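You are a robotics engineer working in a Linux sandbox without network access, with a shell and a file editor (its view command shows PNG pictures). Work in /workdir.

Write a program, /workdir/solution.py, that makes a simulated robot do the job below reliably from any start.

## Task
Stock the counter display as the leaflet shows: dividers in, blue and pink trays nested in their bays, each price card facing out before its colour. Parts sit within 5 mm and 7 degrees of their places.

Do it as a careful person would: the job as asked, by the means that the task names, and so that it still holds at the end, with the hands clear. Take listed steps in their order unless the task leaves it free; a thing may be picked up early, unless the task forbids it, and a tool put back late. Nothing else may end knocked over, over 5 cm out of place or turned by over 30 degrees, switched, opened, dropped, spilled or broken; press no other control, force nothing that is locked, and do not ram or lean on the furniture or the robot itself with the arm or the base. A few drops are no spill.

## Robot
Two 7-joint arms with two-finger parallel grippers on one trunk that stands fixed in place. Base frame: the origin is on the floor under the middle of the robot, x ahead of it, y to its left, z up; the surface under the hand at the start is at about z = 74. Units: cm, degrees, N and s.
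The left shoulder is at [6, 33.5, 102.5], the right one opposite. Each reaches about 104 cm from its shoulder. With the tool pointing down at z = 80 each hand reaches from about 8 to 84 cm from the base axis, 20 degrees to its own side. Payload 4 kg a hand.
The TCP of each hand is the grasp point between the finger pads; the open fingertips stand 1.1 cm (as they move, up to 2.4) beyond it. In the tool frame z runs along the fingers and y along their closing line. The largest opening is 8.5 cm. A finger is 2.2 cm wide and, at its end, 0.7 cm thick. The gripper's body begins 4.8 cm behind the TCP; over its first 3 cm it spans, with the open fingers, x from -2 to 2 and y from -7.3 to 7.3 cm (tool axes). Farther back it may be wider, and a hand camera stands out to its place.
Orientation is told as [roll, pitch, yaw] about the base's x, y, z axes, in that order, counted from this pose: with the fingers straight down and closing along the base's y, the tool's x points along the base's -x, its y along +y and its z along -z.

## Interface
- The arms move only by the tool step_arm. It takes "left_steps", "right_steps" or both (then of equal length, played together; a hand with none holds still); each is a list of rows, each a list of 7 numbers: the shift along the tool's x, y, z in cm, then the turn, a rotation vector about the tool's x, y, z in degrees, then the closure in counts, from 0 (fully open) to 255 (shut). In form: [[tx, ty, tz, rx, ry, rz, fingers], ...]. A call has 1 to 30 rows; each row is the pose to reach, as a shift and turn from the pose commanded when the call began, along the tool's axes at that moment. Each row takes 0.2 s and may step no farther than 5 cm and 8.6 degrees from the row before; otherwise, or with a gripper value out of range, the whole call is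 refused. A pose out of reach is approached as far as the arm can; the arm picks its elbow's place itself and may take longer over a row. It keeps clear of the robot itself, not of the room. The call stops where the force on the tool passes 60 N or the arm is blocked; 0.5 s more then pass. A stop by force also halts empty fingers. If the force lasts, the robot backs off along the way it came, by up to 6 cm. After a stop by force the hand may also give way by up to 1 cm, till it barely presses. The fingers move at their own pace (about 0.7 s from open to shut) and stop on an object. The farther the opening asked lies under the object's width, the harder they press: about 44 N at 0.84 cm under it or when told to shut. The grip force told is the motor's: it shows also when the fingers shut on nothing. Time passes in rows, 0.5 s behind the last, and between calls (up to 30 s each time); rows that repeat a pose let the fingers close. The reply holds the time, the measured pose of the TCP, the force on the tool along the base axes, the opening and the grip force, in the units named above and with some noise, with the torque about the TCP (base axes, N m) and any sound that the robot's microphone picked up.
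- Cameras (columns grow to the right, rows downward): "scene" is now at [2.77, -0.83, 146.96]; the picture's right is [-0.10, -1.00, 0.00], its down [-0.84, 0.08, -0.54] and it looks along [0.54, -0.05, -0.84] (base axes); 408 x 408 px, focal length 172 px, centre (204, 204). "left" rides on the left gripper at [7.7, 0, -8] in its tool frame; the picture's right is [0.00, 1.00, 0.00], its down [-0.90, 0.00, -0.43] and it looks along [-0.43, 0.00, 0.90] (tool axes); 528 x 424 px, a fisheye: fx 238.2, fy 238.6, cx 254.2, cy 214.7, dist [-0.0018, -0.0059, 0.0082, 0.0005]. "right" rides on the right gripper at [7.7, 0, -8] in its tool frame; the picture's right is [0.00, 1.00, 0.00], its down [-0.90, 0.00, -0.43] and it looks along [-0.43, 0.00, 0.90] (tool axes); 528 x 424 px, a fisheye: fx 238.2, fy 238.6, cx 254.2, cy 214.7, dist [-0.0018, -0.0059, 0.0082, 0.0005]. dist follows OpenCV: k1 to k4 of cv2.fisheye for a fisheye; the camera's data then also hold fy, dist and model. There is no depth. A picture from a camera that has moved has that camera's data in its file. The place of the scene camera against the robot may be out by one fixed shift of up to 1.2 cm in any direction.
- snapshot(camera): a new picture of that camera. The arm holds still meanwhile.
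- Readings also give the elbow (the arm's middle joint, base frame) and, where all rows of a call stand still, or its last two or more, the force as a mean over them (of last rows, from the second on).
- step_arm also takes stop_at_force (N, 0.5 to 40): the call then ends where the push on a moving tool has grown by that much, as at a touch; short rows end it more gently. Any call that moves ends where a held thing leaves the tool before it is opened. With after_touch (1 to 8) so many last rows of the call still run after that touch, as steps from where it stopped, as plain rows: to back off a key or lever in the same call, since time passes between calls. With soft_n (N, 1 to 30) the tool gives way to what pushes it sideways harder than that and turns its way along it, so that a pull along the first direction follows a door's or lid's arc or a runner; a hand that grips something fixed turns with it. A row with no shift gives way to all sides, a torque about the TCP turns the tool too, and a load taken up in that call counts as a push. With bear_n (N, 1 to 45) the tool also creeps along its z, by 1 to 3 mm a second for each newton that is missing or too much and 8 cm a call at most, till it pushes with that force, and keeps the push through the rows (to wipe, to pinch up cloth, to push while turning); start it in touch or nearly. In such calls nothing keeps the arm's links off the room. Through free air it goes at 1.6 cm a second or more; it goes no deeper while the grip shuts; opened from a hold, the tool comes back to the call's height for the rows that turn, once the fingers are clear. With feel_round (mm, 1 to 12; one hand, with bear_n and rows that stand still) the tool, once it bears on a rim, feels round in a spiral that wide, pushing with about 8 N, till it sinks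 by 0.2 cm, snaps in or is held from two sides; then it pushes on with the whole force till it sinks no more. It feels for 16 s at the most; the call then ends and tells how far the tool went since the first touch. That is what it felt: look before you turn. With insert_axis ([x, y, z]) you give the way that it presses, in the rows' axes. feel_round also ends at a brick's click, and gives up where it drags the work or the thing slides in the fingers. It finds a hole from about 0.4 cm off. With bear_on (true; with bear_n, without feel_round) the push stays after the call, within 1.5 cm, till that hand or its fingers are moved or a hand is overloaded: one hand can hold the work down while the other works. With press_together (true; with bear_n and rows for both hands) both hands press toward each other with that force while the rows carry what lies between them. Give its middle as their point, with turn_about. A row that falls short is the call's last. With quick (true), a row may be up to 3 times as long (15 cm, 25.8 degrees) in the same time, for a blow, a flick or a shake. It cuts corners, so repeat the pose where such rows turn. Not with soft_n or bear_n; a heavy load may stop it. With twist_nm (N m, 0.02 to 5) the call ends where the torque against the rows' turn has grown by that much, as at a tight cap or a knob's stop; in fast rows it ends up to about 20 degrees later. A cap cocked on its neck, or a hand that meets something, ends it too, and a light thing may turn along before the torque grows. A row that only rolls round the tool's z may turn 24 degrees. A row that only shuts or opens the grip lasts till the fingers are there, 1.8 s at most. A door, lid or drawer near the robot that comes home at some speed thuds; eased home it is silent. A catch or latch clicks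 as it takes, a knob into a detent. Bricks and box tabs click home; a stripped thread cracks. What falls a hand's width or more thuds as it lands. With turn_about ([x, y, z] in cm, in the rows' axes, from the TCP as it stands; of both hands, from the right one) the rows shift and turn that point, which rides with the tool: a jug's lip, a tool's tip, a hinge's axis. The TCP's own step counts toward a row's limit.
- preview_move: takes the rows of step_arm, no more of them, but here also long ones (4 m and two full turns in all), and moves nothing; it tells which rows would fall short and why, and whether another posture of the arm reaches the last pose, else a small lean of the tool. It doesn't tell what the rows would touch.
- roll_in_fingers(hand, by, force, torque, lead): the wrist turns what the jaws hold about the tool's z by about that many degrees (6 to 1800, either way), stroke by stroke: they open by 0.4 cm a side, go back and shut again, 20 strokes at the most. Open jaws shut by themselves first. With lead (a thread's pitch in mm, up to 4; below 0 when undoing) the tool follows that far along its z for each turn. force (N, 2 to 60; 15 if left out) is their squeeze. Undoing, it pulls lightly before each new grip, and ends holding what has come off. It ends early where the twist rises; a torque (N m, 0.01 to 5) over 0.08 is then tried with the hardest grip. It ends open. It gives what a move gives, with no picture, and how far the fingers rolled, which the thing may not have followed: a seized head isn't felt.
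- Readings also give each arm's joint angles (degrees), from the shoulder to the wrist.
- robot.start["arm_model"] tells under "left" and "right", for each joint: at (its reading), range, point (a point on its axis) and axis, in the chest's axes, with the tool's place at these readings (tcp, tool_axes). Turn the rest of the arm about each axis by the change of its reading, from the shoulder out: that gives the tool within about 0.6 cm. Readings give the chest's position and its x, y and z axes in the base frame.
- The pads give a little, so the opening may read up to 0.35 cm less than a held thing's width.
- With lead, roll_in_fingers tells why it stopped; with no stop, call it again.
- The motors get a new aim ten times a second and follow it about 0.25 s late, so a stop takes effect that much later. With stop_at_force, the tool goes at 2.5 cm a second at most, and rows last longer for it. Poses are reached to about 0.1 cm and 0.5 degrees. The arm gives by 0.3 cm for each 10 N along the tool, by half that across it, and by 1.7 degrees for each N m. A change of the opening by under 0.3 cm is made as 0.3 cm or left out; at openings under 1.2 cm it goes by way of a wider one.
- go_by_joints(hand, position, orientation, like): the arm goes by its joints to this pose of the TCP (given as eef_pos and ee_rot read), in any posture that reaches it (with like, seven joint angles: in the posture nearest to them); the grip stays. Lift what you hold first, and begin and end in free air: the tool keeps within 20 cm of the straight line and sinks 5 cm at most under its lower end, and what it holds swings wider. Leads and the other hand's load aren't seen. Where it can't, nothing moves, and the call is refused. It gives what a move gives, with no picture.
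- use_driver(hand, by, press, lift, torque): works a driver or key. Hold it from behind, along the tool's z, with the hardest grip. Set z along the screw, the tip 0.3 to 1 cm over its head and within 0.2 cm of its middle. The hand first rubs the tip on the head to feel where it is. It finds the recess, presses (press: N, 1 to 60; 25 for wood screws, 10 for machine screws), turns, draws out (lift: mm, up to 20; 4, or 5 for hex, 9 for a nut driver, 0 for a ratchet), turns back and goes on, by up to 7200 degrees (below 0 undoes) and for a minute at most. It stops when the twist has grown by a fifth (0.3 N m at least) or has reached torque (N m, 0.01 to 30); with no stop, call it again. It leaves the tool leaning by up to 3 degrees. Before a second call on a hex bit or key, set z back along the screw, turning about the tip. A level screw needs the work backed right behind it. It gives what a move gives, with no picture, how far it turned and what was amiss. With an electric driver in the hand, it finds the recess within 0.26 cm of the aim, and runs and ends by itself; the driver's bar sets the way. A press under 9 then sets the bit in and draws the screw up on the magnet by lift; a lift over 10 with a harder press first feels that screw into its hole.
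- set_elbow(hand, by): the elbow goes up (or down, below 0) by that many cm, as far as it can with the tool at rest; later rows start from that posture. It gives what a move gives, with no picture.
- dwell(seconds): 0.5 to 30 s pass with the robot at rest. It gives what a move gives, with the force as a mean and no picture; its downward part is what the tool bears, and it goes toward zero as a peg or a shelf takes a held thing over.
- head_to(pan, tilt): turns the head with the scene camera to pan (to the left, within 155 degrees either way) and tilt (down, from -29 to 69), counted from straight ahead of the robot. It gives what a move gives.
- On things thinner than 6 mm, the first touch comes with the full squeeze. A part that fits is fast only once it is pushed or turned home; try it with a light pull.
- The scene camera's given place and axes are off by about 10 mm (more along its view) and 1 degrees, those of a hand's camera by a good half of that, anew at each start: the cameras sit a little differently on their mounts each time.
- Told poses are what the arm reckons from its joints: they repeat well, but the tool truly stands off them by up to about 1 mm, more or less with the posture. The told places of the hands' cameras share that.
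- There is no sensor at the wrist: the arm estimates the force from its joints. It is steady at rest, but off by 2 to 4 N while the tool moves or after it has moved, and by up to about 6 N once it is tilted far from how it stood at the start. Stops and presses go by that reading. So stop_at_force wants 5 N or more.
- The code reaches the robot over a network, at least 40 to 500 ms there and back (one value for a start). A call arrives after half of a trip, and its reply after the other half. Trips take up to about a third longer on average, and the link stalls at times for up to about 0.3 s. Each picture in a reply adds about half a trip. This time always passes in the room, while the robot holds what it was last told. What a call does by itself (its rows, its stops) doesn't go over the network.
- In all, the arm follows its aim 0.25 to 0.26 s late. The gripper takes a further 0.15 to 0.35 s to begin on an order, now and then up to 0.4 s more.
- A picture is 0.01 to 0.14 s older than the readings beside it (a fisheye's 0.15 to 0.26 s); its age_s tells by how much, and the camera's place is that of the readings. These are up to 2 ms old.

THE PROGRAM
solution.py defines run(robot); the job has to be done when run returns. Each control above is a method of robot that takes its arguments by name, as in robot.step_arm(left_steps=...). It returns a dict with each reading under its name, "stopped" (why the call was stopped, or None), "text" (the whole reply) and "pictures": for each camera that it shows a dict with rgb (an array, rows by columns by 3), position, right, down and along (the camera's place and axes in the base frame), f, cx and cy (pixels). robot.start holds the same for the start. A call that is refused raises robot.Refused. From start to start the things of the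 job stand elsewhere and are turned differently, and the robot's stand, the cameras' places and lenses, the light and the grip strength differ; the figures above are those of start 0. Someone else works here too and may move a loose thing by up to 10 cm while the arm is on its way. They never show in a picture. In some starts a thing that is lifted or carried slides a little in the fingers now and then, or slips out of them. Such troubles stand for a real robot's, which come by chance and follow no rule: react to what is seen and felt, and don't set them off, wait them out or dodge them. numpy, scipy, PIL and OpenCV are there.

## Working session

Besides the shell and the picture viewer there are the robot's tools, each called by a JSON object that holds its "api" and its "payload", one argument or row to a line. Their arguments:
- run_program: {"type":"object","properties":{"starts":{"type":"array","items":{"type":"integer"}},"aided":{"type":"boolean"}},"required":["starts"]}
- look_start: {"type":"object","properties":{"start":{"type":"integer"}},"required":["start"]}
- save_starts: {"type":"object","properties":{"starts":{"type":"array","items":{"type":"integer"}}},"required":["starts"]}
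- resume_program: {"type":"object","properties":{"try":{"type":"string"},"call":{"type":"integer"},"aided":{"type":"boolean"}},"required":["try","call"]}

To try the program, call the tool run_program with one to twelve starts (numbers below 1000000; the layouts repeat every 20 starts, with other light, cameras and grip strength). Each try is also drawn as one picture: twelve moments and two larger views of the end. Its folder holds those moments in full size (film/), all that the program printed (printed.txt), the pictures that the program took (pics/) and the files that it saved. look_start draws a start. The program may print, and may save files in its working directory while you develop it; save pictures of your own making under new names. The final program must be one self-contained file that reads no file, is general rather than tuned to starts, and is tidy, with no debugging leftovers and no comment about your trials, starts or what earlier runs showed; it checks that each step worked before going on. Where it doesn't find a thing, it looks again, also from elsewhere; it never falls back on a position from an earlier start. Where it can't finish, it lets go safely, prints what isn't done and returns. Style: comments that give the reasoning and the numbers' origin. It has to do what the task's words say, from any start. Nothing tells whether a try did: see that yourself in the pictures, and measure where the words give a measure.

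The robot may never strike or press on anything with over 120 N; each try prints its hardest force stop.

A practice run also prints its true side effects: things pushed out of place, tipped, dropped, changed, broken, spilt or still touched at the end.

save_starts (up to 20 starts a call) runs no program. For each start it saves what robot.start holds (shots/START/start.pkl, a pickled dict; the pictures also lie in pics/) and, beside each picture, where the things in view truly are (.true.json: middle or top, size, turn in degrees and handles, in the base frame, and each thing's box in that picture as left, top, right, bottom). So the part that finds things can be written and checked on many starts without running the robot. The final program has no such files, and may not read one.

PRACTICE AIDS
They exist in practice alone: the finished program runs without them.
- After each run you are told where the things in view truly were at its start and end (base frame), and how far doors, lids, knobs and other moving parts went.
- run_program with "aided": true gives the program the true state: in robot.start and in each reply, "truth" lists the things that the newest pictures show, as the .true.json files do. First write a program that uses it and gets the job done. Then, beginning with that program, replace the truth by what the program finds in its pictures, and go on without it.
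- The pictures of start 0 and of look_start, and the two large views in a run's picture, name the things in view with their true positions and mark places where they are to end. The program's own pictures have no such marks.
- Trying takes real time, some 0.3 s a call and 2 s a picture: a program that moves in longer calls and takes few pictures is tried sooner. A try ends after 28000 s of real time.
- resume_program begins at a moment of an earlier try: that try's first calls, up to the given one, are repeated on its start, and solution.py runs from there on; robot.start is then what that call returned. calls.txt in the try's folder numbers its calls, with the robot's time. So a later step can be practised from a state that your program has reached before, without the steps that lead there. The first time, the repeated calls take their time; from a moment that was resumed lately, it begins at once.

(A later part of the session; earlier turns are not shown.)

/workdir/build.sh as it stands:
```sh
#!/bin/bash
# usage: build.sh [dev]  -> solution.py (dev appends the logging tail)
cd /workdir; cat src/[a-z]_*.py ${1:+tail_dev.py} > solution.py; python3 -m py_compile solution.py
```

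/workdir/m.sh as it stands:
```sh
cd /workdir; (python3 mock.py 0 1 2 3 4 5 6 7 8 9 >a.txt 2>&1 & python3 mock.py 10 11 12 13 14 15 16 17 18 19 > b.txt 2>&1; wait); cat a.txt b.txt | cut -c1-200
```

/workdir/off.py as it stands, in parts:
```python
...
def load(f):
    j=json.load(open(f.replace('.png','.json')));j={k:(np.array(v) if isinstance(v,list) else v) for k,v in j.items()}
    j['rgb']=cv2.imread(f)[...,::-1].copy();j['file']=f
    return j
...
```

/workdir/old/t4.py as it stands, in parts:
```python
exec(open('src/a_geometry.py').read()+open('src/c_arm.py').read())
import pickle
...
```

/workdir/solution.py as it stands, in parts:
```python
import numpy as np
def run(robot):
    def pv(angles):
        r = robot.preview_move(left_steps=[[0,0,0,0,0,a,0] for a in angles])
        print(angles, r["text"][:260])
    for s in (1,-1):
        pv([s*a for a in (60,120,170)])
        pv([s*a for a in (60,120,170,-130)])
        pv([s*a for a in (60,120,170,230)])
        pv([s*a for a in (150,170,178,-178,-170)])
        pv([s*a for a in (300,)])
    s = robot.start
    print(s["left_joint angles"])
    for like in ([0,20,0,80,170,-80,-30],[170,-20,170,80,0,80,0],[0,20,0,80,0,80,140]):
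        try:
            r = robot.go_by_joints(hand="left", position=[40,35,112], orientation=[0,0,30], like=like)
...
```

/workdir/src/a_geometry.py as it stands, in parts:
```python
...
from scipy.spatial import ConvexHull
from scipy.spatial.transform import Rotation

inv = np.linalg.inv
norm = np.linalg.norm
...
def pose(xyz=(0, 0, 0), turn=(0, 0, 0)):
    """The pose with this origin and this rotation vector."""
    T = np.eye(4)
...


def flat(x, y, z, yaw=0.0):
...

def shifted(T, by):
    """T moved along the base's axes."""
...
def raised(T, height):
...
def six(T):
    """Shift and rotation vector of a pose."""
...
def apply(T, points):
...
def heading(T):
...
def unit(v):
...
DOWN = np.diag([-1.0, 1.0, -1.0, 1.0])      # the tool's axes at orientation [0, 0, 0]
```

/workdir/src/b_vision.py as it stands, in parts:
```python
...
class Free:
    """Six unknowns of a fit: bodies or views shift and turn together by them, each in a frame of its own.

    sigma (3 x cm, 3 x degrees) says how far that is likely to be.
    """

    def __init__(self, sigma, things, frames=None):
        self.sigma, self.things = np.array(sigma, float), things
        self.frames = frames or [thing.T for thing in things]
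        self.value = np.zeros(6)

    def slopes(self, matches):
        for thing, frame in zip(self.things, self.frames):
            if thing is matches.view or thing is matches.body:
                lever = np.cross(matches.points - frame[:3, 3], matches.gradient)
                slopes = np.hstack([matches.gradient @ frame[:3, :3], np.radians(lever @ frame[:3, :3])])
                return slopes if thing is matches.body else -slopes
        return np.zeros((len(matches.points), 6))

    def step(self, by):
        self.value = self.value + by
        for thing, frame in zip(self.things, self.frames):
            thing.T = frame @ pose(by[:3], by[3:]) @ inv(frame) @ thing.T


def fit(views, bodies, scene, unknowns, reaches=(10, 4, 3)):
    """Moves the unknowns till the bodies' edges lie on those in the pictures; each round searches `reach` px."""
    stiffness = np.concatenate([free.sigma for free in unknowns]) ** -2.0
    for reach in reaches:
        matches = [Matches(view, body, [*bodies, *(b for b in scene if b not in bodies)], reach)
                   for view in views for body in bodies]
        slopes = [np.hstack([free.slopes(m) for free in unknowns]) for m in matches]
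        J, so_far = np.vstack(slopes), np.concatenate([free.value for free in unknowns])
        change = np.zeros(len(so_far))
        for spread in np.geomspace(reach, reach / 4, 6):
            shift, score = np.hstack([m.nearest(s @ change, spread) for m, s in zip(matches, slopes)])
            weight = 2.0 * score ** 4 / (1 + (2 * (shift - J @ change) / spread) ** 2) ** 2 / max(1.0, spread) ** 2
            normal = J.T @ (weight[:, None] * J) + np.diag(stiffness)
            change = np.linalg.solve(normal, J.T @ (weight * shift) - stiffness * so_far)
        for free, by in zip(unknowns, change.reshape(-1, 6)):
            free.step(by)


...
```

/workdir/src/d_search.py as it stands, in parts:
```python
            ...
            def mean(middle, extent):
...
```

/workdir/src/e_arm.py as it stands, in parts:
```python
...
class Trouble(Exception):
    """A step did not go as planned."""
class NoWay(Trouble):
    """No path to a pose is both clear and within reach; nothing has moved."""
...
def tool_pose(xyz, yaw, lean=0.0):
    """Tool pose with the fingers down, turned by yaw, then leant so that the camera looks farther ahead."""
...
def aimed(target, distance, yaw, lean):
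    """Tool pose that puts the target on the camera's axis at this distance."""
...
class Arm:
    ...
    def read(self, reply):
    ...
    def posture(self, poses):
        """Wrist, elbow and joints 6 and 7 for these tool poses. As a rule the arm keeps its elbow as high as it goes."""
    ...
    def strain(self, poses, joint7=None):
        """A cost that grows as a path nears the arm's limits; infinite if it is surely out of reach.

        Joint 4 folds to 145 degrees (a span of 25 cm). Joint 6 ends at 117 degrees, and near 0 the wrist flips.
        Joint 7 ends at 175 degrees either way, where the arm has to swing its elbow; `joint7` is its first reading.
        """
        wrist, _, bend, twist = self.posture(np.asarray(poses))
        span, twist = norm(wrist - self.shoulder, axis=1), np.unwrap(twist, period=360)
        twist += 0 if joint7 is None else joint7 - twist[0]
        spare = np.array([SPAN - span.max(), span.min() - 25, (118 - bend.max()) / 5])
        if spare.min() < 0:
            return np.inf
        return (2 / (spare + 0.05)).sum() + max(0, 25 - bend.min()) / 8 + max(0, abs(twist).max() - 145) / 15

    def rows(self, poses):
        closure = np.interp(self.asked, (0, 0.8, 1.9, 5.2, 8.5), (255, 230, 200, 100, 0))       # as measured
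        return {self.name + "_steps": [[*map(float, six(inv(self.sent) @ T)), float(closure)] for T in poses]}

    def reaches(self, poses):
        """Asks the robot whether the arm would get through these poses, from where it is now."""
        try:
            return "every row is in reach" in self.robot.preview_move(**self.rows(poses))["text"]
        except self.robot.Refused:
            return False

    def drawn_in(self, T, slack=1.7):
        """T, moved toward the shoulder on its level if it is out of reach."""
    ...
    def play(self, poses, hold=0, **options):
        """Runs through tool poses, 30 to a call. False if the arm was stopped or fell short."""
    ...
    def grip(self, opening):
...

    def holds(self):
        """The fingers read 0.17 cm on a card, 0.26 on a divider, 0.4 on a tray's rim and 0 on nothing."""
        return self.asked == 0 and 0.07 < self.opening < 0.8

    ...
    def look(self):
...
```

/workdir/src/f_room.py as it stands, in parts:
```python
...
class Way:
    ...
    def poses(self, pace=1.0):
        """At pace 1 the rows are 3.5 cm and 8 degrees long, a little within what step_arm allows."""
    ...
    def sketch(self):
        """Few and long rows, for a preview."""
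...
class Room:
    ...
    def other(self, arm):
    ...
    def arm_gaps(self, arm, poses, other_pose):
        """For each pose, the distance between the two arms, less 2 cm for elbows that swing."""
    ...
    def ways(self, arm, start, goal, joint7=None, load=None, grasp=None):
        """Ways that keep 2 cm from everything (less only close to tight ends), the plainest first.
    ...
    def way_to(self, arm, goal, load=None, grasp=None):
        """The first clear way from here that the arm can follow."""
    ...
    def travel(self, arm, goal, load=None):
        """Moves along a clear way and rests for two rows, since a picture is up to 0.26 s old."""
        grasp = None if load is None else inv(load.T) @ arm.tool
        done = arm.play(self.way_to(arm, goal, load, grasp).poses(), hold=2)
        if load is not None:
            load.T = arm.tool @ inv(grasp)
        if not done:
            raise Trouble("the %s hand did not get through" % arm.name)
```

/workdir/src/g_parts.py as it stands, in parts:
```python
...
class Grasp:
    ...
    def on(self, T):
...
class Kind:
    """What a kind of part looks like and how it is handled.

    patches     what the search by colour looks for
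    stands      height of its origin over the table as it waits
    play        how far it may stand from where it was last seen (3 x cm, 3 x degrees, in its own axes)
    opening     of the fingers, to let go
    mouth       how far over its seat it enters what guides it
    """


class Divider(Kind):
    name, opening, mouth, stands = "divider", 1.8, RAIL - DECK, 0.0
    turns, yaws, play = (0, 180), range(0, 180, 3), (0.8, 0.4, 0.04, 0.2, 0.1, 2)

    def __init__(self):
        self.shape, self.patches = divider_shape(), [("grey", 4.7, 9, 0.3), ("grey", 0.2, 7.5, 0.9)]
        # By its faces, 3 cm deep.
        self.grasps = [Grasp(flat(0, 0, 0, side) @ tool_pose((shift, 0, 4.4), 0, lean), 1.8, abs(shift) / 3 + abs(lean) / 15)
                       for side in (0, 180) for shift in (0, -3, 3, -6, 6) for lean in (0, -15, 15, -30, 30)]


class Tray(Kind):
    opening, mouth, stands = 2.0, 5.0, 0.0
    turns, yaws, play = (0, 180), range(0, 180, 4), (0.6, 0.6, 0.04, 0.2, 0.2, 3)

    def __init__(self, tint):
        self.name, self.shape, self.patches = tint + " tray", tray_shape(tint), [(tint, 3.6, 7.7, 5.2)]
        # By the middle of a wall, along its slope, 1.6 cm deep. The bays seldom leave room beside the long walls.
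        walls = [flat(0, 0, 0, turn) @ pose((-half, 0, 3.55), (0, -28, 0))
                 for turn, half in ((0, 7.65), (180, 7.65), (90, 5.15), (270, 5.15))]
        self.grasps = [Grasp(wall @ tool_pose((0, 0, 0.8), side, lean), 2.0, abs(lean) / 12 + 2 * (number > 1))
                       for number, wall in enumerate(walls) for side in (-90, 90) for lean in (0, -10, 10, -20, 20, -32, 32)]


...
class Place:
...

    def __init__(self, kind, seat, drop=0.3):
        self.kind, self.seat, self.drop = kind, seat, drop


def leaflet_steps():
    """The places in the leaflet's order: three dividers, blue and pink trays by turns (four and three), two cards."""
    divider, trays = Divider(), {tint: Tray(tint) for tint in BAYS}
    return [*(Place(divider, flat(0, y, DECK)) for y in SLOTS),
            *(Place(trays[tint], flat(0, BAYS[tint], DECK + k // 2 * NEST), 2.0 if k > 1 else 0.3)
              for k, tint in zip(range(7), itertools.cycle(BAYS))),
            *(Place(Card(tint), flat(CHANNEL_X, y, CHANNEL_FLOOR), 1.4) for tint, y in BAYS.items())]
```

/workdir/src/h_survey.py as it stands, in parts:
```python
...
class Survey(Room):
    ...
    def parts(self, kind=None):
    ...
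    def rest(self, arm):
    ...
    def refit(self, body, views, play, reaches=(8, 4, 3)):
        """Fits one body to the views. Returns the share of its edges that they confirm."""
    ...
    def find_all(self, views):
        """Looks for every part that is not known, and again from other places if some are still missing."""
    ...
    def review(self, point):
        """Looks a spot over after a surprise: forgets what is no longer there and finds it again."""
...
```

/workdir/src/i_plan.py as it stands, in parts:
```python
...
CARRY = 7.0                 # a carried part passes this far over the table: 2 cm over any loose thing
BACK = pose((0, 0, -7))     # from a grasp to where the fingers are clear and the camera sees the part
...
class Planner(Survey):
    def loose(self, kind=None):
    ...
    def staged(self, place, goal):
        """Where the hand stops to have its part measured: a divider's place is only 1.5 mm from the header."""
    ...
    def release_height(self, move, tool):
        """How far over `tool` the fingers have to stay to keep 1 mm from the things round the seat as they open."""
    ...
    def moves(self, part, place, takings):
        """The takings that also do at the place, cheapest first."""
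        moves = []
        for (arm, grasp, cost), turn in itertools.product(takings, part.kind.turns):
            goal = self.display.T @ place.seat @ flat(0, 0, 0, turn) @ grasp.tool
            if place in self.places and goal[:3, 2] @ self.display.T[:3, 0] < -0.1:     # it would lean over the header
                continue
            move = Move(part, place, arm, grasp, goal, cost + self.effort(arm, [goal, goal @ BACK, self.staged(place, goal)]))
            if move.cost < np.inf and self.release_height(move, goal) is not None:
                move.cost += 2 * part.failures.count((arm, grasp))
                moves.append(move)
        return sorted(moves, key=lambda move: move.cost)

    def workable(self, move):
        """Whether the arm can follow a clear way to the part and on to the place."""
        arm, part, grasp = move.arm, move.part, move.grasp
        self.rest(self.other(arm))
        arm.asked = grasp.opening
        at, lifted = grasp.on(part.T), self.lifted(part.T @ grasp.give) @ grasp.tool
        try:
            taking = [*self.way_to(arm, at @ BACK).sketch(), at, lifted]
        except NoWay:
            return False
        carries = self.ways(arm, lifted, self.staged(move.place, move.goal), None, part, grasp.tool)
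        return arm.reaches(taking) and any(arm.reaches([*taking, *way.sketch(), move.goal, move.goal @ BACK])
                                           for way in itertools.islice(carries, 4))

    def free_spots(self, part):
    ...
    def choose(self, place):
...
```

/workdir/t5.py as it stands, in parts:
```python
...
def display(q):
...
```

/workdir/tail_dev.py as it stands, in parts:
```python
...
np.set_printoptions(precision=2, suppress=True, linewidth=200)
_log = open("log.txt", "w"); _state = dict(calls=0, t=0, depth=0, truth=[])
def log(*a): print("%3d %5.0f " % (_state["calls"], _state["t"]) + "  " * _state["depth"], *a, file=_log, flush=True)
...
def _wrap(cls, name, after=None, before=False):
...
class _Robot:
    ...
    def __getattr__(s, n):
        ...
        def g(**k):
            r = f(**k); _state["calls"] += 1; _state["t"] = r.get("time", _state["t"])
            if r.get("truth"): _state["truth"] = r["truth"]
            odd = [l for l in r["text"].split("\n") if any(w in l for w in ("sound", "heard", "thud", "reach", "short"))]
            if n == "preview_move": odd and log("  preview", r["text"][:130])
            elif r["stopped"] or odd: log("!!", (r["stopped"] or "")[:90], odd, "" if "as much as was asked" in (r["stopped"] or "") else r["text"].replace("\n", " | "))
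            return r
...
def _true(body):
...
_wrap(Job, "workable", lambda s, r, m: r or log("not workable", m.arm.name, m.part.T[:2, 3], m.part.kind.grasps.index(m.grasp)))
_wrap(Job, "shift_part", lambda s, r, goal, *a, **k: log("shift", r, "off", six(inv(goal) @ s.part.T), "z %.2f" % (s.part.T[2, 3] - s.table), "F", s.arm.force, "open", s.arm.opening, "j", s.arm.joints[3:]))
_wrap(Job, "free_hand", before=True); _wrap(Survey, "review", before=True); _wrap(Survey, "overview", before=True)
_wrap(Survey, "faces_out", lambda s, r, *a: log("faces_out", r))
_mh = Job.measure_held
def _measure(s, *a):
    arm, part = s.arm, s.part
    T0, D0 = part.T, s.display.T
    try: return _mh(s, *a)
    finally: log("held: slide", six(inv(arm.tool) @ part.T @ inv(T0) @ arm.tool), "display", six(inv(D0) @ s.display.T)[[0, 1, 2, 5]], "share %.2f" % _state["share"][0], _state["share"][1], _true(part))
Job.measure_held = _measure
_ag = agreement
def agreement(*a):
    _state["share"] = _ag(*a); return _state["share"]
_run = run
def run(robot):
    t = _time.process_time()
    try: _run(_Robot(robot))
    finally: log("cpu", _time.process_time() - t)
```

View /workdir/v/a.png

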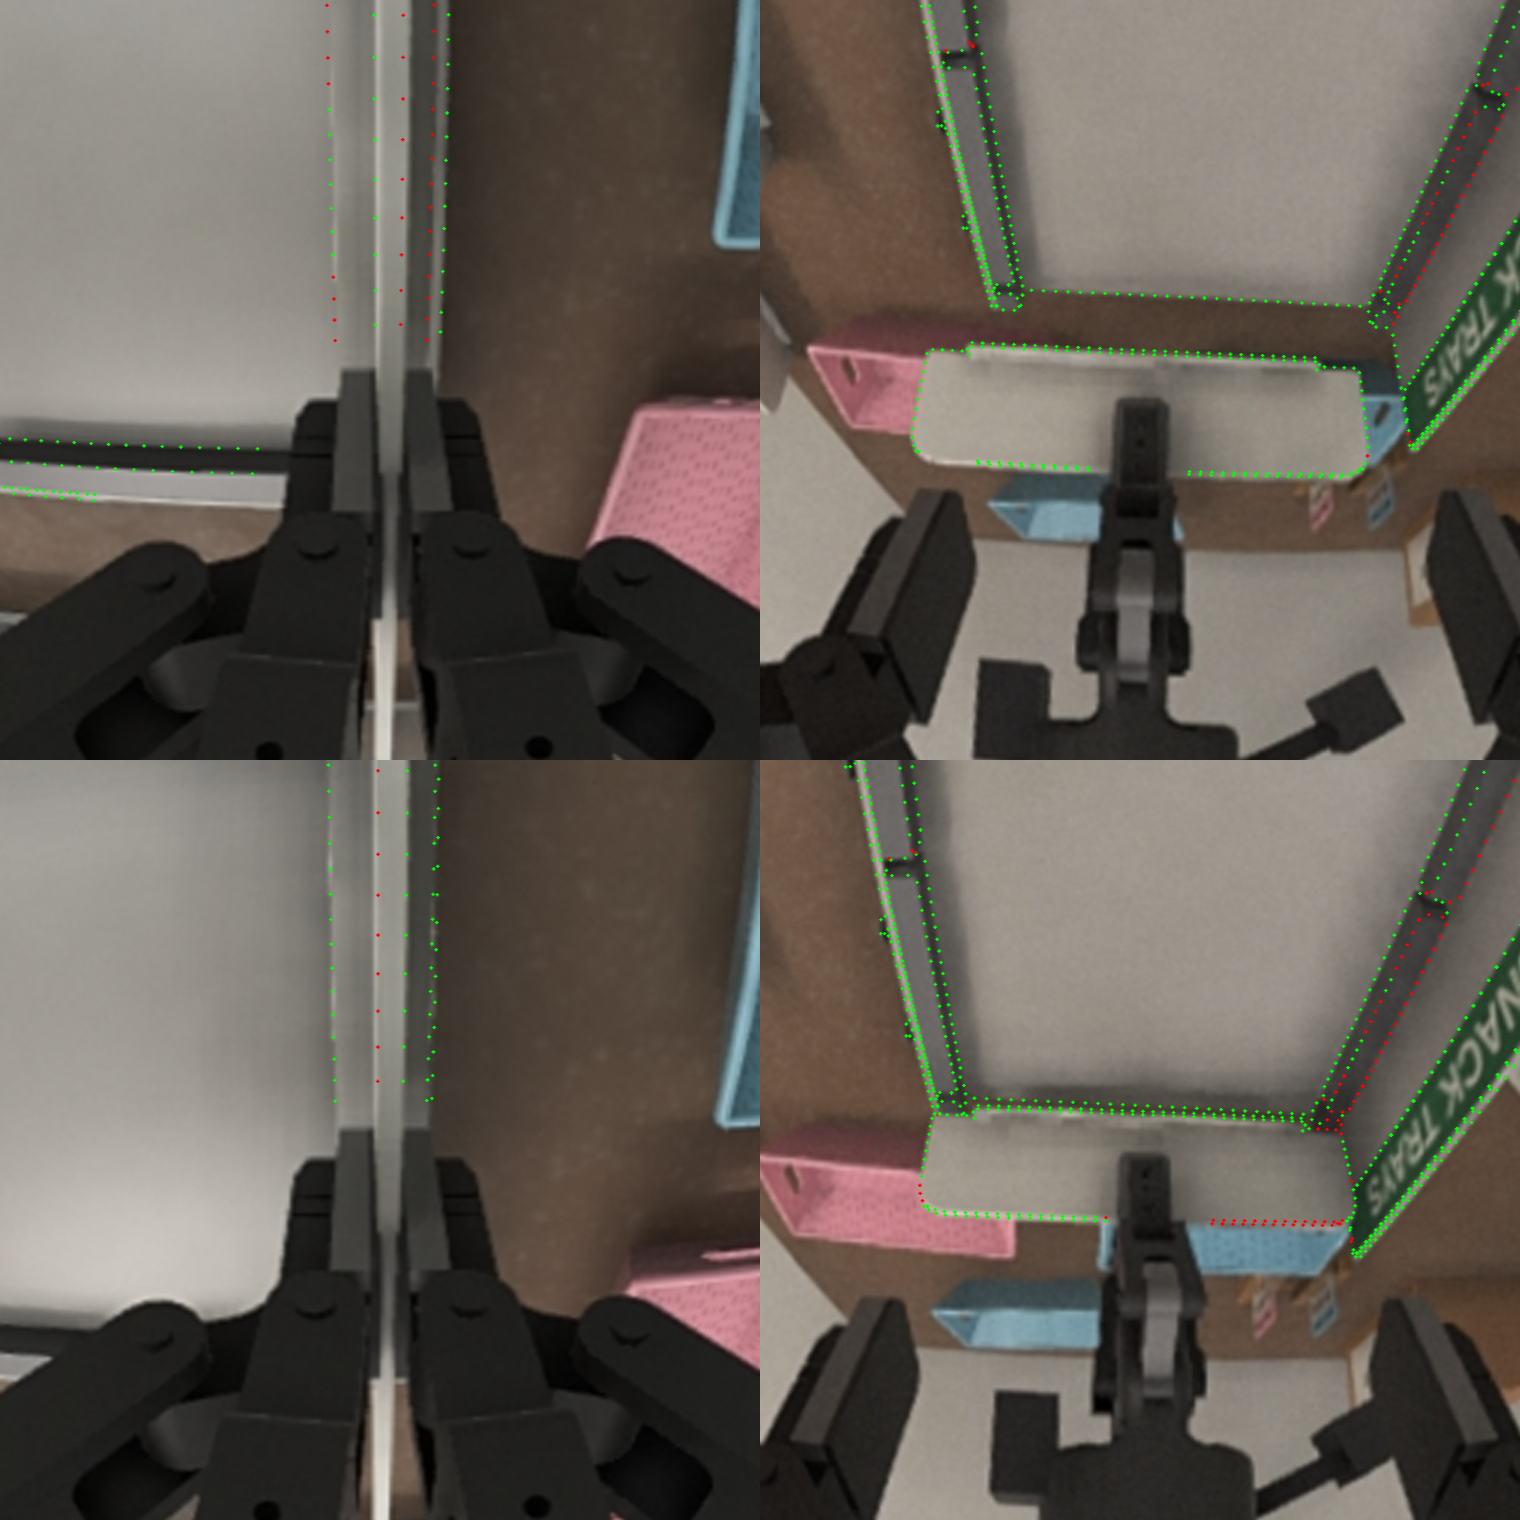

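```bash
cd /workdir && cp -r src old/src_012 && python3 - <<'EOF'
import re
def sub(f, a, b, n=1):
    s=open(f).read(); assert s.count(a)>=1, (f,a); open(f,'w').write(s.replace(a,b) if n==0 else s.replace(a,b,n))
E='src/e_arm.py'
sub(E,'''    def rows(self, poses):
        closure = np.interp(self.asked, (0, 0.8, 1.9, 5.2, 8.5), (255, 230, 200, 100, 0))       # as measured
        return {self.name + "_steps": [[*map(float, six(inv(self.sent) @ T)), float(closure)] for T in poses]}
''','''    def rows(self, poses):
        """The poses as rows. Their rotation vectors run on past half a turn, or the wrist would be wound back."""
        closure = np.interp(self.asked, (0, 0.8, 1.9, 5.2, 8.5), (255, 230, 200, 100, 0))       # as measured
        rows = [np.zeros(7)]
        for T in poses:
            row = six(inv(self.sent) @ T)
            turns = row[3:] + 360 * np.arange(-2, 3)[:, None] * unit(row[3:])
            rows.append(np.r_[row[:3], turns[norm(turns - rows[-1][3:6], axis=1).argmin()], closure])
        return {self.name + "_steps": np.array(rows[1:]).tolist()}
''')
sub(E,'''        return (2 / (spare + 0.05)).sum() + max(0, 25 - bend.min()) / 8 + max(0, abs(twist).max() - 145) / 15
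''','''        if spare.min() < 0 or abs(twist[bend > 35]).max(initial=0) > 185:
            return np.inf
        return (2 / (spare + 0.05)).sum() + max(0, 25 - bend.min()) / 8 + (max(0, abs(twist).max() - 145) / 15) ** 2
''')
sub(E,'''        if spare.min() < 0:
            return np.inf
''','')
sub(E,'''    def holds(self):''','''    def wound(self):
        """Whether shoulder or wrist have flipped over: joints 3 and 5 are near 0 in the usual posture."""
        return abs(self.joints[[2, 4]]).max() > 110

    def unwind(self):
        """Returns to the usual posture at the present pose, which has to be in free air."""
        twist = self.posture(self.tool[None])[3][0]
        turn = Rotation.from_matrix((self.tool @ DOWN)[:3, :3]).as_euler("xyz", degrees=True)
        try:
            self.read(self.robot.go_by_joints(hand=self.name, position=self.tool[:3, 3].tolist(), orientation=turn.tolist(),
                                              like=[0, 10, 0, 95, 0, 80, float(twist)]))
            self.sent = self.tool
        except self.robot.Refused:
            print("the %s arm stays in an awkward posture" % self.name)

    def holds(self):''')
F='src/f_room.py'
sub(F,'''        """Moves along a clear way and rests for two rows, since a picture is up to 0.26 s old."""
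        grasp = None if load is None else inv(load.T) @ arm.tool
        done = arm.play(self.way_to(arm, goal, load, grasp).poses(), hold=2)
        if load is not None:
            load.T = arm.tool @ inv(grasp)
        if not done:
            raise Trouble("the %s hand did not get through" % arm.name)
''','''        """Moves along a clear way and rests for two rows, since a picture is up to 0.26 s old.

        Where a joint comes to its end on the way, a new way is planned from there.
        """
        grasp = None if load is None else inv(load.T) @ arm.tool
        for _ in range(3):
            done = arm.play(self.way_to(arm, goal, load, grasp).poses(), hold=2)
            if load is not None:
                load.T = arm.tool @ inv(grasp)
                if not arm.holds():
                    raise Trouble("the %s slipped out of the fingers" % load.name)
            if done:
                return
            if arm.reply["stopped"]:
                break
        raise Trouble("the %s hand did not get through" % arm.name)
''')
G='src/g_parts.py'
sub(G,'''    opening     of the fingers, to let go
''','''    slide       how far it may lie off its grasp, in the tool's axes: flat pads let a plate move only in its own plane
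    opening     of the fingers, to let go
''')
sub(G,'''    """


class Divider''','''    """
    slide = (0.8, 0.02, 0.8, 0.05, 6, 0.05)


class Divider''')
sub(G,'''    turns, yaws, play = (0, 180), range(0, 180, 4), (0.6, 0.6, 0.04, 0.2, 0.2, 3)
''','''    turns, yaws, play = (0, 180), range(0, 180, 4), (0.6, 0.6, 0.04, 0.2, 0.2, 3)
    slide = (0.8, 0.05, 0.8, 1.5, 6, 0.7)       # held by one wall, it sags by 2 degrees
''')
P='src/i_plan.py'
sub(P,'''    def workable(self, move):
        """Whether the arm can follow a clear way to the part and on to the place."""
        arm, part, grasp = move.arm, move.part, move.grasp
        self.rest(self.other(arm))
        arm.asked = grasp.opening
        at, lifted = grasp.on(part.T), self.lifted(part.T @ grasp.give) @ grasp.tool
        try:
            taking = [*self.way_to(arm, at @ BACK).sketch(), at, lifted]
        except NoWay:
            return False
        carries = self.ways(arm, lifted, self.staged(move.place, move.goal), None, part, grasp.tool)
        return arm.reaches(taking) and any(arm.reaches([*taking, *way.sketch(), move.goal, move.goal @ BACK])
                                           for way in itertools.islice(carries, 4))
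''','''    def goes_on(self, move, approach=()):
        """Whether the arm, after these poses, can take the part and follow a clear way to the place."""
        arm, part, grasp = move.arm, move.part, move.grasp
        lifted = self.lifted(part.T @ grasp.give) @ grasp.tool
        taking = [*approach, grasp.on(part.T), lifted]
        carries = self.ways(arm, lifted, self.staged(move.place, move.goal), None, part, grasp.tool)
        return arm.reaches(taking) and any(arm.reaches([*taking, *way.sketch(), move.goal, move.goal @ BACK])
                                           for way in itertools.islice(carries, 4))

    def workable(self, move):
        self.rest(self.other(move.arm))
        move.arm.asked = move.grasp.opening
        try:
            return self.goes_on(move, self.way_to(move.arm, move.grasp.on(move.part.T) @ BACK).sketch())
        except NoWay:
            return False
''')
EOF
cat > src/j_job.py <<'EOF'


# ---------------------------------------------------------------- the job

SEATED = (0.4, 0.4, 0.3, 3, 3, 3)       # how far a part that was just let go may lie off its seat
FEEL = (0, 0.12, -0.12, 0.25, -0.25)    # sideways steps to find a slot; the slots leave 0.8 to 2.4 mm to either side
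ATTEMPTS = 8


class Job(Planner):

    def __init__(self, robot):
        super().__init__(robot)
        self.arm = self.part = self.home = None     # the hand at work, its part, and where that was taken from

    def seat(self, place, part):
        """The part's pose in its place, the way round that is nearest to how it stands."""
        seats = [self.display.T @ place.seat @ flat(0, 0, 0, turn) for turn in place.kind.turns]
        return max(seats, key=lambda T: T[:3, 0] @ part.T[:3, 0])

    def miss(self, part, goal):
        """How far the part is from a pose: cm at its middle, and degrees."""
        off, middle = inv(goal) @ part.T, part.shape.outline.mean(0)
        return norm(apply(off, middle) - middle), norm(six(off)[3:])

    def watch(self, helper, move):
        """Posts the free hand beside the place: the holding hand's camera sees a divider or card only edge-on."""
        target = apply(self.display.T @ move.place.seat, (0, 0, 4))
        helper.asked = 8.5
        turns = (50, 70, 35) if move.part.kind in self.cards else (85, 65, 105)
        for distance, turn, lean in itertools.product((30, 36, 44), turns, (33, 20)):
            T = helper.drawn_in(aimed(target, distance, heading(self.display.T) - turn * helper.side, lean), 2.7)
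            if helper.strain([T]) < np.inf and self.arm_gaps(move.arm, [move.arm.tool, move.goal, move.goal @ BACK], T).min() > 2.5:
                try:
                    return self.travel(helper, T)
                except NoWay:
                    continue
        raise NoWay("no post for the %s hand to watch from" % helper.name)

    def pick(self, move):
        """Looks at the part from just above, takes it and lifts it."""
        arm, part, grasp = move.arm, move.part, move.grasp
        self.travel(arm, grasp.on(part.T) @ BACK)
        if self.refit(part, [self.look(arm)], part.kind.play) < 0.45:
            raise Trouble("the %s is not where it was" % part.name)
        if not self.goes_on(move):
            raise NoWay("the %s hand could not carry the %s from here" % (arm.name, part.name))
        at = grasp.on(part.T)
        arm.move(at @ pose((0, 0, -4)))
        if not arm.move(at, 0.6, hold=1, stop_at_force=7):
            raise Trouble("the fingers met something over the " + part.name)
        arm.grip(0)
        if not arm.holds():
            raise Trouble("the fingers missed the " + part.name)
        self.home = part.T = arm.tool @ inv(grasp.tool)
        self.shift_part(self.lifted(part.T), 2.0)

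    def shift_part(self, goal, step=1.0, **options):
        """Moves the held part straight to a pose. False if the arm was stopped."""
        arm, part = self.arm, self.part
        grasp = inv(part.T) @ arm.tool
        done = arm.move(goal @ grasp, step, hold=2, **options)
        part.T = arm.tool @ inv(grasp)
        if not arm.holds():
            raise Trouble("the %s slipped out of the fingers" % part.name)
        return done

    def measure(self, arms, play, frame, stack=()):
        """Fits the part and the display to the same pictures, so that the arms' own errors drop out.

        Trays in `stack` slide with the part. If the fit fails, it starts anew from guesses twice as wide as `play`.
        """
        part, views = self.part, [self.look(arm) for arm in arms]
        fixed = [self.display, *(each for each in self.parts() if each.place and each is not part)]
        before = [(thing, thing.T) for thing in (part, *fixed, *views)]
        for guess in [np.zeros(6), *(2 * np.array(play) * SPREAD)]:
            unknowns = [Free(play, [part], [frame]), Free((0.1, 0.1, 0.05, 0.02, 0.02, 0.15), fixed, self.display.T),
                        Free((0.6, 0.6, 0.001, 0.001, 0.001, 3), [part, *stack] * bool(stack), part.T),
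                        *(Free([0.1] * 6, [view]) for view in views[1:])]
            part.T = frame @ pose(guess[:3], guess[3:]) @ inv(frame) @ part.T
            fit(views, [part, self.display], self.bodies, unknowns, (14, 7, 4, 3))
            if agreement(views[-1:], part, self.bodies)[0] > 0.45:
                return
            for thing, T in before:
                thing.T = T
        raise Trouble("the %s is not seen where it should be" % part.name)

    def line_up(self, move, arms, height):
        """Holds the part at this height over its seat, correcting until the pictures show it there."""
        for _ in range(4):
            self.shift_part(raised(self.seat(move.place, self.part), height))
            self.measure(arms, self.part.kind.slide, self.arm.tool)
            shift, turn = self.miss(self.part, raised(self.seat(move.place, self.part), height))
            if shift < 0.4 and turn < 3:
                return
        raise Trouble("the %s does not stay still in the fingers" % self.part.name)

    def lower(self, seat, short, aside):
        """Lowers the held part, with a guard on the force, till it is `short` over its seat. True if it got there."""
        aim = shifted(seat, aside * unit(self.arm.tool[:3, 1] * [1, 1, 0]))
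        self.shift_part(raised(aim, self.part.kind.mouth + 0.4))
        self.shift_part(raised(aim, short or -0.15), 0.25, stop_at_force=6)
        return self.part.T[2, 3] - seat[2, 3] < short + 0.4

    def insert(self, move, arms):
        """Brings the held part over its place, lines it up by sight and lowers it."""
        arm, part, place = move.arm, move.part, move.place
        self.travel(arm, self.staged(place, move.goal), part)
        for helper in arms[1:]:
            self.watch(helper, move)
        self.measure(arms, part.kind.slide, arm.tool)
        for aside in FEEL:
            self.line_up(move, arms, part.kind.mouth + 0.8)
            seat = self.seat(place, part)
            seat = shifted(seat, self.lead(place) * unit((arm.tool - part.T)[:3, 3] * [1, 1, 0]))
            short = self.release_height(move, seat @ inv(part.T) @ arm.tool)
            if short is None:
                break
            if self.lower(seat, short, aside):
                return
        raise Trouble("the %s does not go into its place" % part.name)

    def lead(self, place):
        return place.lead

    def let_go(self):
        self.arm.grip(self.part.kind.opening)
        self.arm.move(self.arm.sent @ BACK, 2.0, hold=2)

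    def slide_tray(self, seat):
        """Presses on the tray's floor with 8 N and slides it to the seat; the trays it is nested in go along."""
        arm, part = self.arm, self.part
        arm.asked = 4.0
        touch = max((part.T @ tool_pose((0, 0, 2.7), yaw) for yaw in (-90, 90)), key=lambda T: T[:3, 0] @ arm.tool[:3, 0])
        self.travel(arm, raised(touch, 8))
        arm.move(touch, 0.6, stop_at_force=7)
        arm.play([arm.sent], hold=7, bear_n=8)
        goal = seat @ inv(part.T) @ arm.tool
        arm.move(raised(goal, arm.sent[2, 3] - goal[2, 3]), 0.1, hold=2, bear_n=8)
        arm.move(raised(arm.sent, 11), 2.0, hold=2)

    def settle(self, place, arms):
        """Checks by sight how the part sits; a tray that is over 2.5 mm or 2.5 degrees off is slid right."""
        part = self.part
        stack = [each for each in self.parts(part.kind) if each.place and each is not part and isinstance(part.kind, Tray)]
        for last in (False, False, False, True):
            part.T = self.seat(place, part)
            for each in stack:
                each.T = self.seat(each.place, each)
            self.measure(arms, SEATED, part.T, stack)
            shift, turn = self.miss(part, self.seat(place, part))
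            if last or not isinstance(part.kind, Tray) or (shift < 0.25 and turn < 2.5):
                break
            self.slide_tray(self.seat(place, part))
        if shift > 0.45 or turn > 6:
            raise Trouble("the %s does not sit right" % part.name)
        part.place = place

    def carry_out(self, move):
        arm, part, place = move.arm, move.part, move.place
        self.arm, self.part = arm, part
        arms = [arm, self.other(arm)] if place in self.places and not isinstance(place.kind, Tray) else [arm]
        self.pick(move)
        self.insert(move, arms)
        self.let_go()
        if place in self.places:
            self.settle(place, arms)

    def free_hand(self):
        """Sets a held part down where it was taken from, and draws the fingers clear."""
        arm, part = self.arm, self.part
        if arm and arm.holds():
            self.shift_part(raised(part.T, max(0.0, self.table + CARRY - part.T[2, 3])))
            self.rest(self.other(arm))
            self.travel(arm, self.lifted(self.home) @ inv(part.T) @ arm.tool, part)
            any(self.lower(self.home, 0, aside) for aside in FEEL)
            self.let_go()
        elif arm and arm.tool[2, 3] < self.table + 10:
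            self.let_go()

    def recover(self, move):
        """Empties the hand and looks the table over after any trouble."""
        self.free_hand()
        if move:
            self.bodies.remove(move.part)
            self.review(move.part.T[:3, 3])
            for part in self.loose(move.part.kind):
                part.failures.append((move.arm, move.grasp))
        else:
            self.find_all([])

    def stock(self, place):
        """Fills one place."""
        for _ in range(ATTEMPTS):
            move = self.arm = self.part = None
            try:
                for arm in self.arms:
                    if arm.wound():
                        self.rest(arm)
                        arm.unwind()
                move = self.choose(place)
                self.carry_out(move)
                if move.place is place:
                    return
            except Trouble as trouble:
                print("%s; looking again" % trouble)
                self.recover(move)
        raise Trouble("no %s could be put in" % place.kind.name)
EOF
python3 - <<'EOF'
def sub(f, a, b):
    s=open(f).read(); assert s.count(a)==1, (f,a); open(f,'w').write(s.replace(a,b))
import os; os.chdir('/workdir')
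B='src/b_vision.py'
sub(B,'''    """Six unknowns of a fit: bodies or views shift and turn together by them, each in a frame of its own.

    sigma (3 x cm, 3 x degrees) says how far that is likely to be.
    """

    def __init__(self, sigma, things, frames=None):
        self.sigma, self.things = np.array(sigma, float), things
        self.frames = frames or [thing.T for thing in things]
''','''    """Six unknowns of a fit: bodies or views shift and turn together by them, in one frame or each in its own.

    sigma (3 x cm, 3 x degrees) says how far that is likely to be.
    """

    def __init__(self, sigma, things, frame=None):
        self.sigma, self.things = np.array(sigma, float), things
        self.frames = [thing.T if frame is None else frame for thing in things]
''')
sub(B,'''def fit(views''','''SPREAD = 2 * qmc.Halton(6, scramble=False).random(25)[1:] - 1       # evenly spread guesses for six unknowns


def fit(views''')
sub('src/a_geometry.py','from scipy.spatial.transform import Rotation\n','from scipy.spatial.transform import Rotation\nfrom scipy.stats import qmc\n')
sub('src/j_job.py','Free(play, [part], [frame])','Free(play, [part], frame)')
sub('src/g_parts.py','''    def __init__(self, kind, seat, drop=0.3):
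        self.kind, self.seat, self.drop = kind, seat, drop
''','''    def __init__(self, kind, seat, drop=0.3, lead=0.0):
        self.kind, self.seat, self.drop, self.lead = kind, seat, drop, lead
''')
sub('src/g_parts.py','2.0 if k > 1 else 0.3)','*((2.6, 0.35) if k > 1 else ()))')
s=open('tail_dev.py').read()
a=s.index('_mh = Job.measure_held'); b=s.index('_ag = agreement')
s=s[:a]+'''_mh = Job.measure
def _measure(s, arms, play, frame, *a):
    arm, part = s.arm, s.part
    T0, D0 = part.T, s.display.T; _state["fits"] = 0
    try: return _mh(s, arms, play, frame, *a)
    finally: log("held:" if arm.holds() else "seated:", six(inv(frame) @ part.T @ inv(T0) @ frame), "display", six(inv(D0) @ s.display.T)[[0, 1, 2, 5]], "share %.2f" % _state["share"][0], _state["share"][1], "fits", _state["fits"], _true(part), "" if arm.holds() else "est %s" % apply(inv(s.display.T) @ part.T, (0, 0, 0)))
Job.measure = _measure
_wrap(Job, "slide_tray", before=True); _wrap(Arm, "unwind", lambda s, r: log("unwound", s.name, s.joints), before=True)
import random as _random
_random.seed(_time.time())
def _lead(s, place):
    v = _random.choice((0, 0.25, 0.5, 0.7)) if place.lead else 0
    if place.lead: log("lead", v)
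    return v
Job.lead = _lead
_wrap(Job, "release_height", lambda s, r, *a: s.arm and s.arm.holds() and log("short", r))
'''+s[b:]
s=s.replace('''    _state["share"] = _ag(*a); return''','''    _state["fits"] = _state.get("fits", 0) + 1
    _state["share"] = _ag(*a); return''')
s=s.replace('''            if r.get("truth")''','''            if "left_joint angles" in r: _state["trace"].append((_state["calls"], n, {k: v for k, v in r.items() if k.startswith(("left_", "right_"))}))
            if r.get("truth")''').replace('truth=[])','truth=[], trace=[])')
s=s.replace('''    finally: log("cpu", _time.process_time() - t)''','''    finally: log("cpu", _time.process_time() - t); _pickle.dump(_state["trace"], open("trace.pkl", "wb"))''')
s=s.replace('''odd and log("  preview", r["text"][:130])''','''"every row" in r["text"] or log("  preview", r["text"][:130])''')
s=s.replace('"j", s.arm.joints[3:])','"j", s.arm.joints.round())')
open('tail_dev.py','w').write(s)
EOF
./build.sh dev && cat mock.py | head -70 && (time bash m.sh) 2>&1 | tail -30
```

```text
"planner test without pictures: perfect arm, true poses"
from dev import *
import sys,re
class Robot:
    class Refused(Exception): pass
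    def __init__(s,n):
        s.start=pickle.load(open(f'shots/{n}/start.pkl','rb'));s.state={k:v for k,v in s.start.items() if k!='pictures'};s.rows=0;s.calls=0
    def preview_move(s,**k):
        assert all(len(v)<=30 for v in k.values()),'too many rows'
        return {'text':'every row is in reach'}
    def step_arm(s,**k):
        for arm in s.job.arms:
            rows=k.get(arm.name+'_steps')
            if not rows: continue
            P=np.array([arm.sent@pose(r[:3],r[3:6]) for r in rows]);Q=np.array([arm.sent,*P])
            for a,b in zip(Q,Q[1:]):
                d=six(inv(a)@b)
                assert norm(d[:3])<=5 and norm(d[3:])<=8.6,d
            j7=np.unwrap([arm.joints[6],*arm.posture(P)[3]],period=360)[-1];T=P[-1];n=arm.name
            s.state[n+'_eef_pos']=T[:3,3];s.state[n+'_ee_rot']=Rotation.from_matrix((T@DOWN)[:3,:3]).as_euler('xyz',degrees=True)
            s.state[n+'_joint angles']=[0]*6+[float(wrap(j7))];s.state[n+'_opening']=arm.asked or 0.3
            s.rows+=len(rows);s.calls+=1
        return {**s.state,'stopped':None,'text':''}
def world(job,n,rng=None):
    T=truth(n);get=lambda k:[t for t in T if k in t['name']]
    D=get('display')[0]['centre'];job.display=Body(DISPLAY,flat(D[0]+.3,D[1],74),'display');job.bodies=[job.display,Body(WALLS,job.display.T,'walls')]
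    L=get('leaflet');L=L[0] if L else dict(centre=(D[0]+30,D[1]+3,0),yaw=-90)
    job.bodies+=[Body(LEAFLET,flat(L['centre'][0],L['centre'][1],74,L['yaw']+90)@flat(-2.9,0,0),'leaflet'),Body(CARTON,job.display.T@flat(32,-47,0),'carton')]
    K={k.name:k for k in job.kinds};p=off.load(f'shots/{n}/pics/000_scene.png')
    for t in get('divider'): job.bodies.append(Part(K['divider'],flat(*t['centre'][:2],74,t['yaw'])))
    j=[t for t in json.load(open(f'shots/{n}/pics/000_scene.true.json'))['things'] if 'tray' in t['name']]
    assert len(j)==7
    for i,t in enumerate(j): job.bodies.append(Part(K['blue tray' if i<4 else 'pink tray'],flat(*t['centre'][:2],74,t['yaw']+90)))
    j=[t for t in json.load(open(f'shots/{n}/pics/000_scene.true.json'))['things'] if 'card' in t['name']] 
    if len(j)<2: j=get('card')
    if len(j)<2: j=[dict(centre=(D[0]+12,D[1]-38),yaw=-90),dict(centre=(D[0]+7,D[1]-38),yaw=-90)];print('   (cards guessed)')
    for nm,t in zip(('blue card','pink card'),j): job.bodies.append(Part(K[nm],flat(*t['centre'][:2],74.8,t['yaw']+90)))
    job.bodies.append(Body(BLOCK,flat(*np.mean([t['centre'][:2] for t in j],0),74,j[0]['yaw']+90),'block'))
def make(n):
    r=Robot(n);job=Job(r);r.job=job;world(job,n)
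    job.look=lambda arm:None;job.refit=lambda *a:1.0;job.measure_held=lambda *a:None
    return r,job
def go(n,verbose=False,change=None):
    r,job=make(n);out=[];t=time.time()
    if change: change(job)
    for arm in job.arms: job.rest(arm)
    for place in job.places:
        try:
            for _ in range(4):
                m=job.choose(place);job.carry_out(m);out.append(m.arm.name[0]+str(m.part.kind.grasps.index(m.grasp))+('' if m.place is place else '(shunt %s %s)'%(m.part.name,m.place.seat[:2,3])))
                if m.place is place: break
            else: raise Trouble('loop')
        except Trouble as e:
            import traceback;tb=[f.name for f in traceback.extract_tb(e.__traceback__)][1:]
            out.append('FAIL %s %s %s'%(place.kind.name,tb,e));break
    else:
        for arm in job.arms: job.rest(arm)
    print(n,' '.join(out),'| rows',r.rows,'calls',r.calls,'cpu %.0f'%(time.time()-t),flush=True)
    return job
if __name__=='__main__':
    for n in map(int,sys.argv[1:]) if sys.argv[1:] else range(20): go(n)
    self.insert(move, arms)
    ~~~~~~~~~~~^^^^^^^^^^^^
  File "src/j_job.py", line 111, in insert
    self.measure(arms, part.kind.slide, arm.tool)
    ~~~~~~~~~~~~^^^^^^^^^^^^^^^^^^^^^^^^^^^^^^^^^
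  File "src/j_job.py", line 75, in measure
    before = [(thing, thing.T) for thing in (part, *fixed, *views)]
                      ^^^^^^^
AttributeError: 'NoneType' object has no attribute 'T'
Traceback (most recent call last):
  File "/workdir/mock.py", line 61, in <module>
    for n in map(int,sys.argv[1:]) if sys.argv[1:] else range(20): go(n)
                                                                   ~~^^^
  File "/workdir/mock.py", line 50, in go
    m=job.choose(place);job.carry_out(m);out.append(m.arm.name[0]+str(m.part.kind.grasps.index(m.grasp))+('' if m.place is place else '(shunt %s %s)'%(m.part.name,m.place.seat[:2,3])))
                        ~~~~~~~~~~~~~^^^
  File "src/j_job.py", line 164, in carry_out
    self.insert(move, arms)
    ~~~~~~~~~~~^^^^^^^^^^^^
  File "src/j_job.py", line 111, in insert
    self.measure(arms, part.kind.slide, arm.tool)
    ~~~~~~~~~~~~^^^^^^^^^^^^^^^^^^^^^^^^^^^^^^^^^
  File "src/j_job.py", line 75, in measure
    before = [(thing, thing.T) for thing in (part, *fixed, *views)]
                      ^^^^^^^
AttributeError: 'NoneType' object has no attribute 'T'

real	0m1.991s
user	0m3.450s
sys	0m0.157s
```

```bash
cd /workdir && sed -i 's/job.measure_held=lambda \*a:None/job.measure=lambda *a:None/' mock.py && grep -n -A8 'wrist, _, bend, twist' src/e_arm.py && (time bash m.sh) 2>&1 | tail -30
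```

```text
99:        wrist, _, bend, twist = self.posture(np.asarray(poses))
100-        span, twist = norm(wrist - self.shoulder, axis=1), np.unwrap(twist, period=360)
101-        twist += 0 if joint7 is None else joint7 - twist[0]
102-        spare = np.array([SPAN - span.max(), span.min() - 25, (118 - bend.max()) / 5])
103-        if spare.min() < 0 or abs(twist[bend > 35]).max(initial=0) > 185:
104-            return np.inf
105-        return (2 / (spare + 0.05)).sum() + max(0, 25 - bend.min()) / 8 + (max(0, abs(twist).max() - 145) / 15) ** 2
106-
107-    def rows(self, poses):
0 r0 r0 l0 l21 r16 r2 r2 r14 l22 r0 r7 r1 | rows 1777 calls 164 cpu 10
1 r0 r25 r25 l7 l7 l7 r13 r0 l21 r2 r0 r0 | rows 1761 calls 162 cpu 7
2 r25 l25 l10 r0 r14 l7 r0 r0 l11 l7 r0 r0 | rows 1782 calls 164 cpu 9
3 r0 l25 l25 l7 l21 l7 l21 r16 r28 r35 r0 r0 | rows 1777 calls 164 cpu 8
4 r0 r0 l25 l21 l21 r14 l7 r2 l21 l11 r0 r0 | rows 1918 calls 167 cpu 8
5 r0 l0 l0 r0 l7 l21 l21 l7 l11 r0 r0 r0 | rows 1807 calls 166 cpu 8
6 r0 l0 l35 l9 r14 r18 r0 l9 l42 r49 r0 r0 | rows 1898 calls 167 cpu 8
7 r25 r0 r0 l21 l21 r0 l8 r14 r35 r35 r0 r0 | rows 1884 calls 168 cpu 8
8 r0 l0 l35 l21 r14 l21 l21 r2 l28 r0 r0 r0 | rows 1905 calls 169 cpu 8
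9 r0 r0 l10 l23 l21 l9 l8 r14 l42 r2 r0 r0 | rows 1829 calls 164 cpu 8
10 r0 r0 l0 r0 l7 l21 r0 r0 l23 l7 r0 r0 | rows 1861 calls 166 cpu 8
11 r0 r0 l0 l7 l7 r14 r16 l7 l21 r36 r0 r0 | rows 1943 calls 170 cpu 8
12 r0 r0 r0 l21 l7 l7 l8 r16 l21 r16 r0 r0 | rows 1721 calls 160 cpu 8
13 r0 r0 l10 r14 l21 l21 r14 r0 l25 l7 r0 r0 | rows 1789 calls 164 cpu 9
14 r0 r35 l25 r0 l7 r0 l7 r14 l7 r2 r0 r0 | rows 1896 calls 167 cpu 8
15 r0 r0 l0 l7 l21 r0 r16 r14 l9 r2 r0 r0 | rows 1932 calls 170 cpu 10
16 r0 r0 r27 r0 r16 l7 r16 l7 l23 r13 r0 r0 | rows 1906 calls 169 cpu 8
17 r0 r0 r25 r0 l21 l21 l7 r0 l7 l7 r0 r0 | rows 1728 calls 164 cpu 8
18 r0 r0 r35 l21 l7 r0 l14 r2 r2 r2 r0 r0 | rows 1807 calls 164 cpu 7
19 r0 r0 l0 l7 l21 r14 l9 l7 r35 r2 r0 r0 | rows 1807 calls 163 cpu 8

real	1m23.923s
user	2m45.503s
sys	0m0.475s
```

```bash
cd /workdir && python3 - <<'EOF'
def sub(f, a, b):
    s=open(f).read(); assert s.count(a)==1, (f,a); open(f,'w').write(s.replace(a,b))
sub('src/i_plan.py','''            if move.cost < np.inf and self.release_height(move, goal) is not None:
                move.cost += 2 * part.failures.count((arm, grasp))
''','''            drop = self.release_height(move, goal) if move.cost < np.inf else None
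            if drop is not None:
                move.cost += 2 * drop + 2 * part.failures.count((arm, grasp))
''')
EOF
./build.sh dev; cat > lg.sh <<'EOF'
#!/bin/bash
# usage: lg.sh RUN [extra filter] -> condensed logs
for d in runs/$1_*; do echo "== $d"; grep -v -E "preview|not workable|as much as|shift True|refit|faces_out|calibrate|overview${2:+|$2}" $d/log.txt | cut -c1-${W:-200}; done
EOF
chmod +x lg.sh
```

```text
(no output)
```

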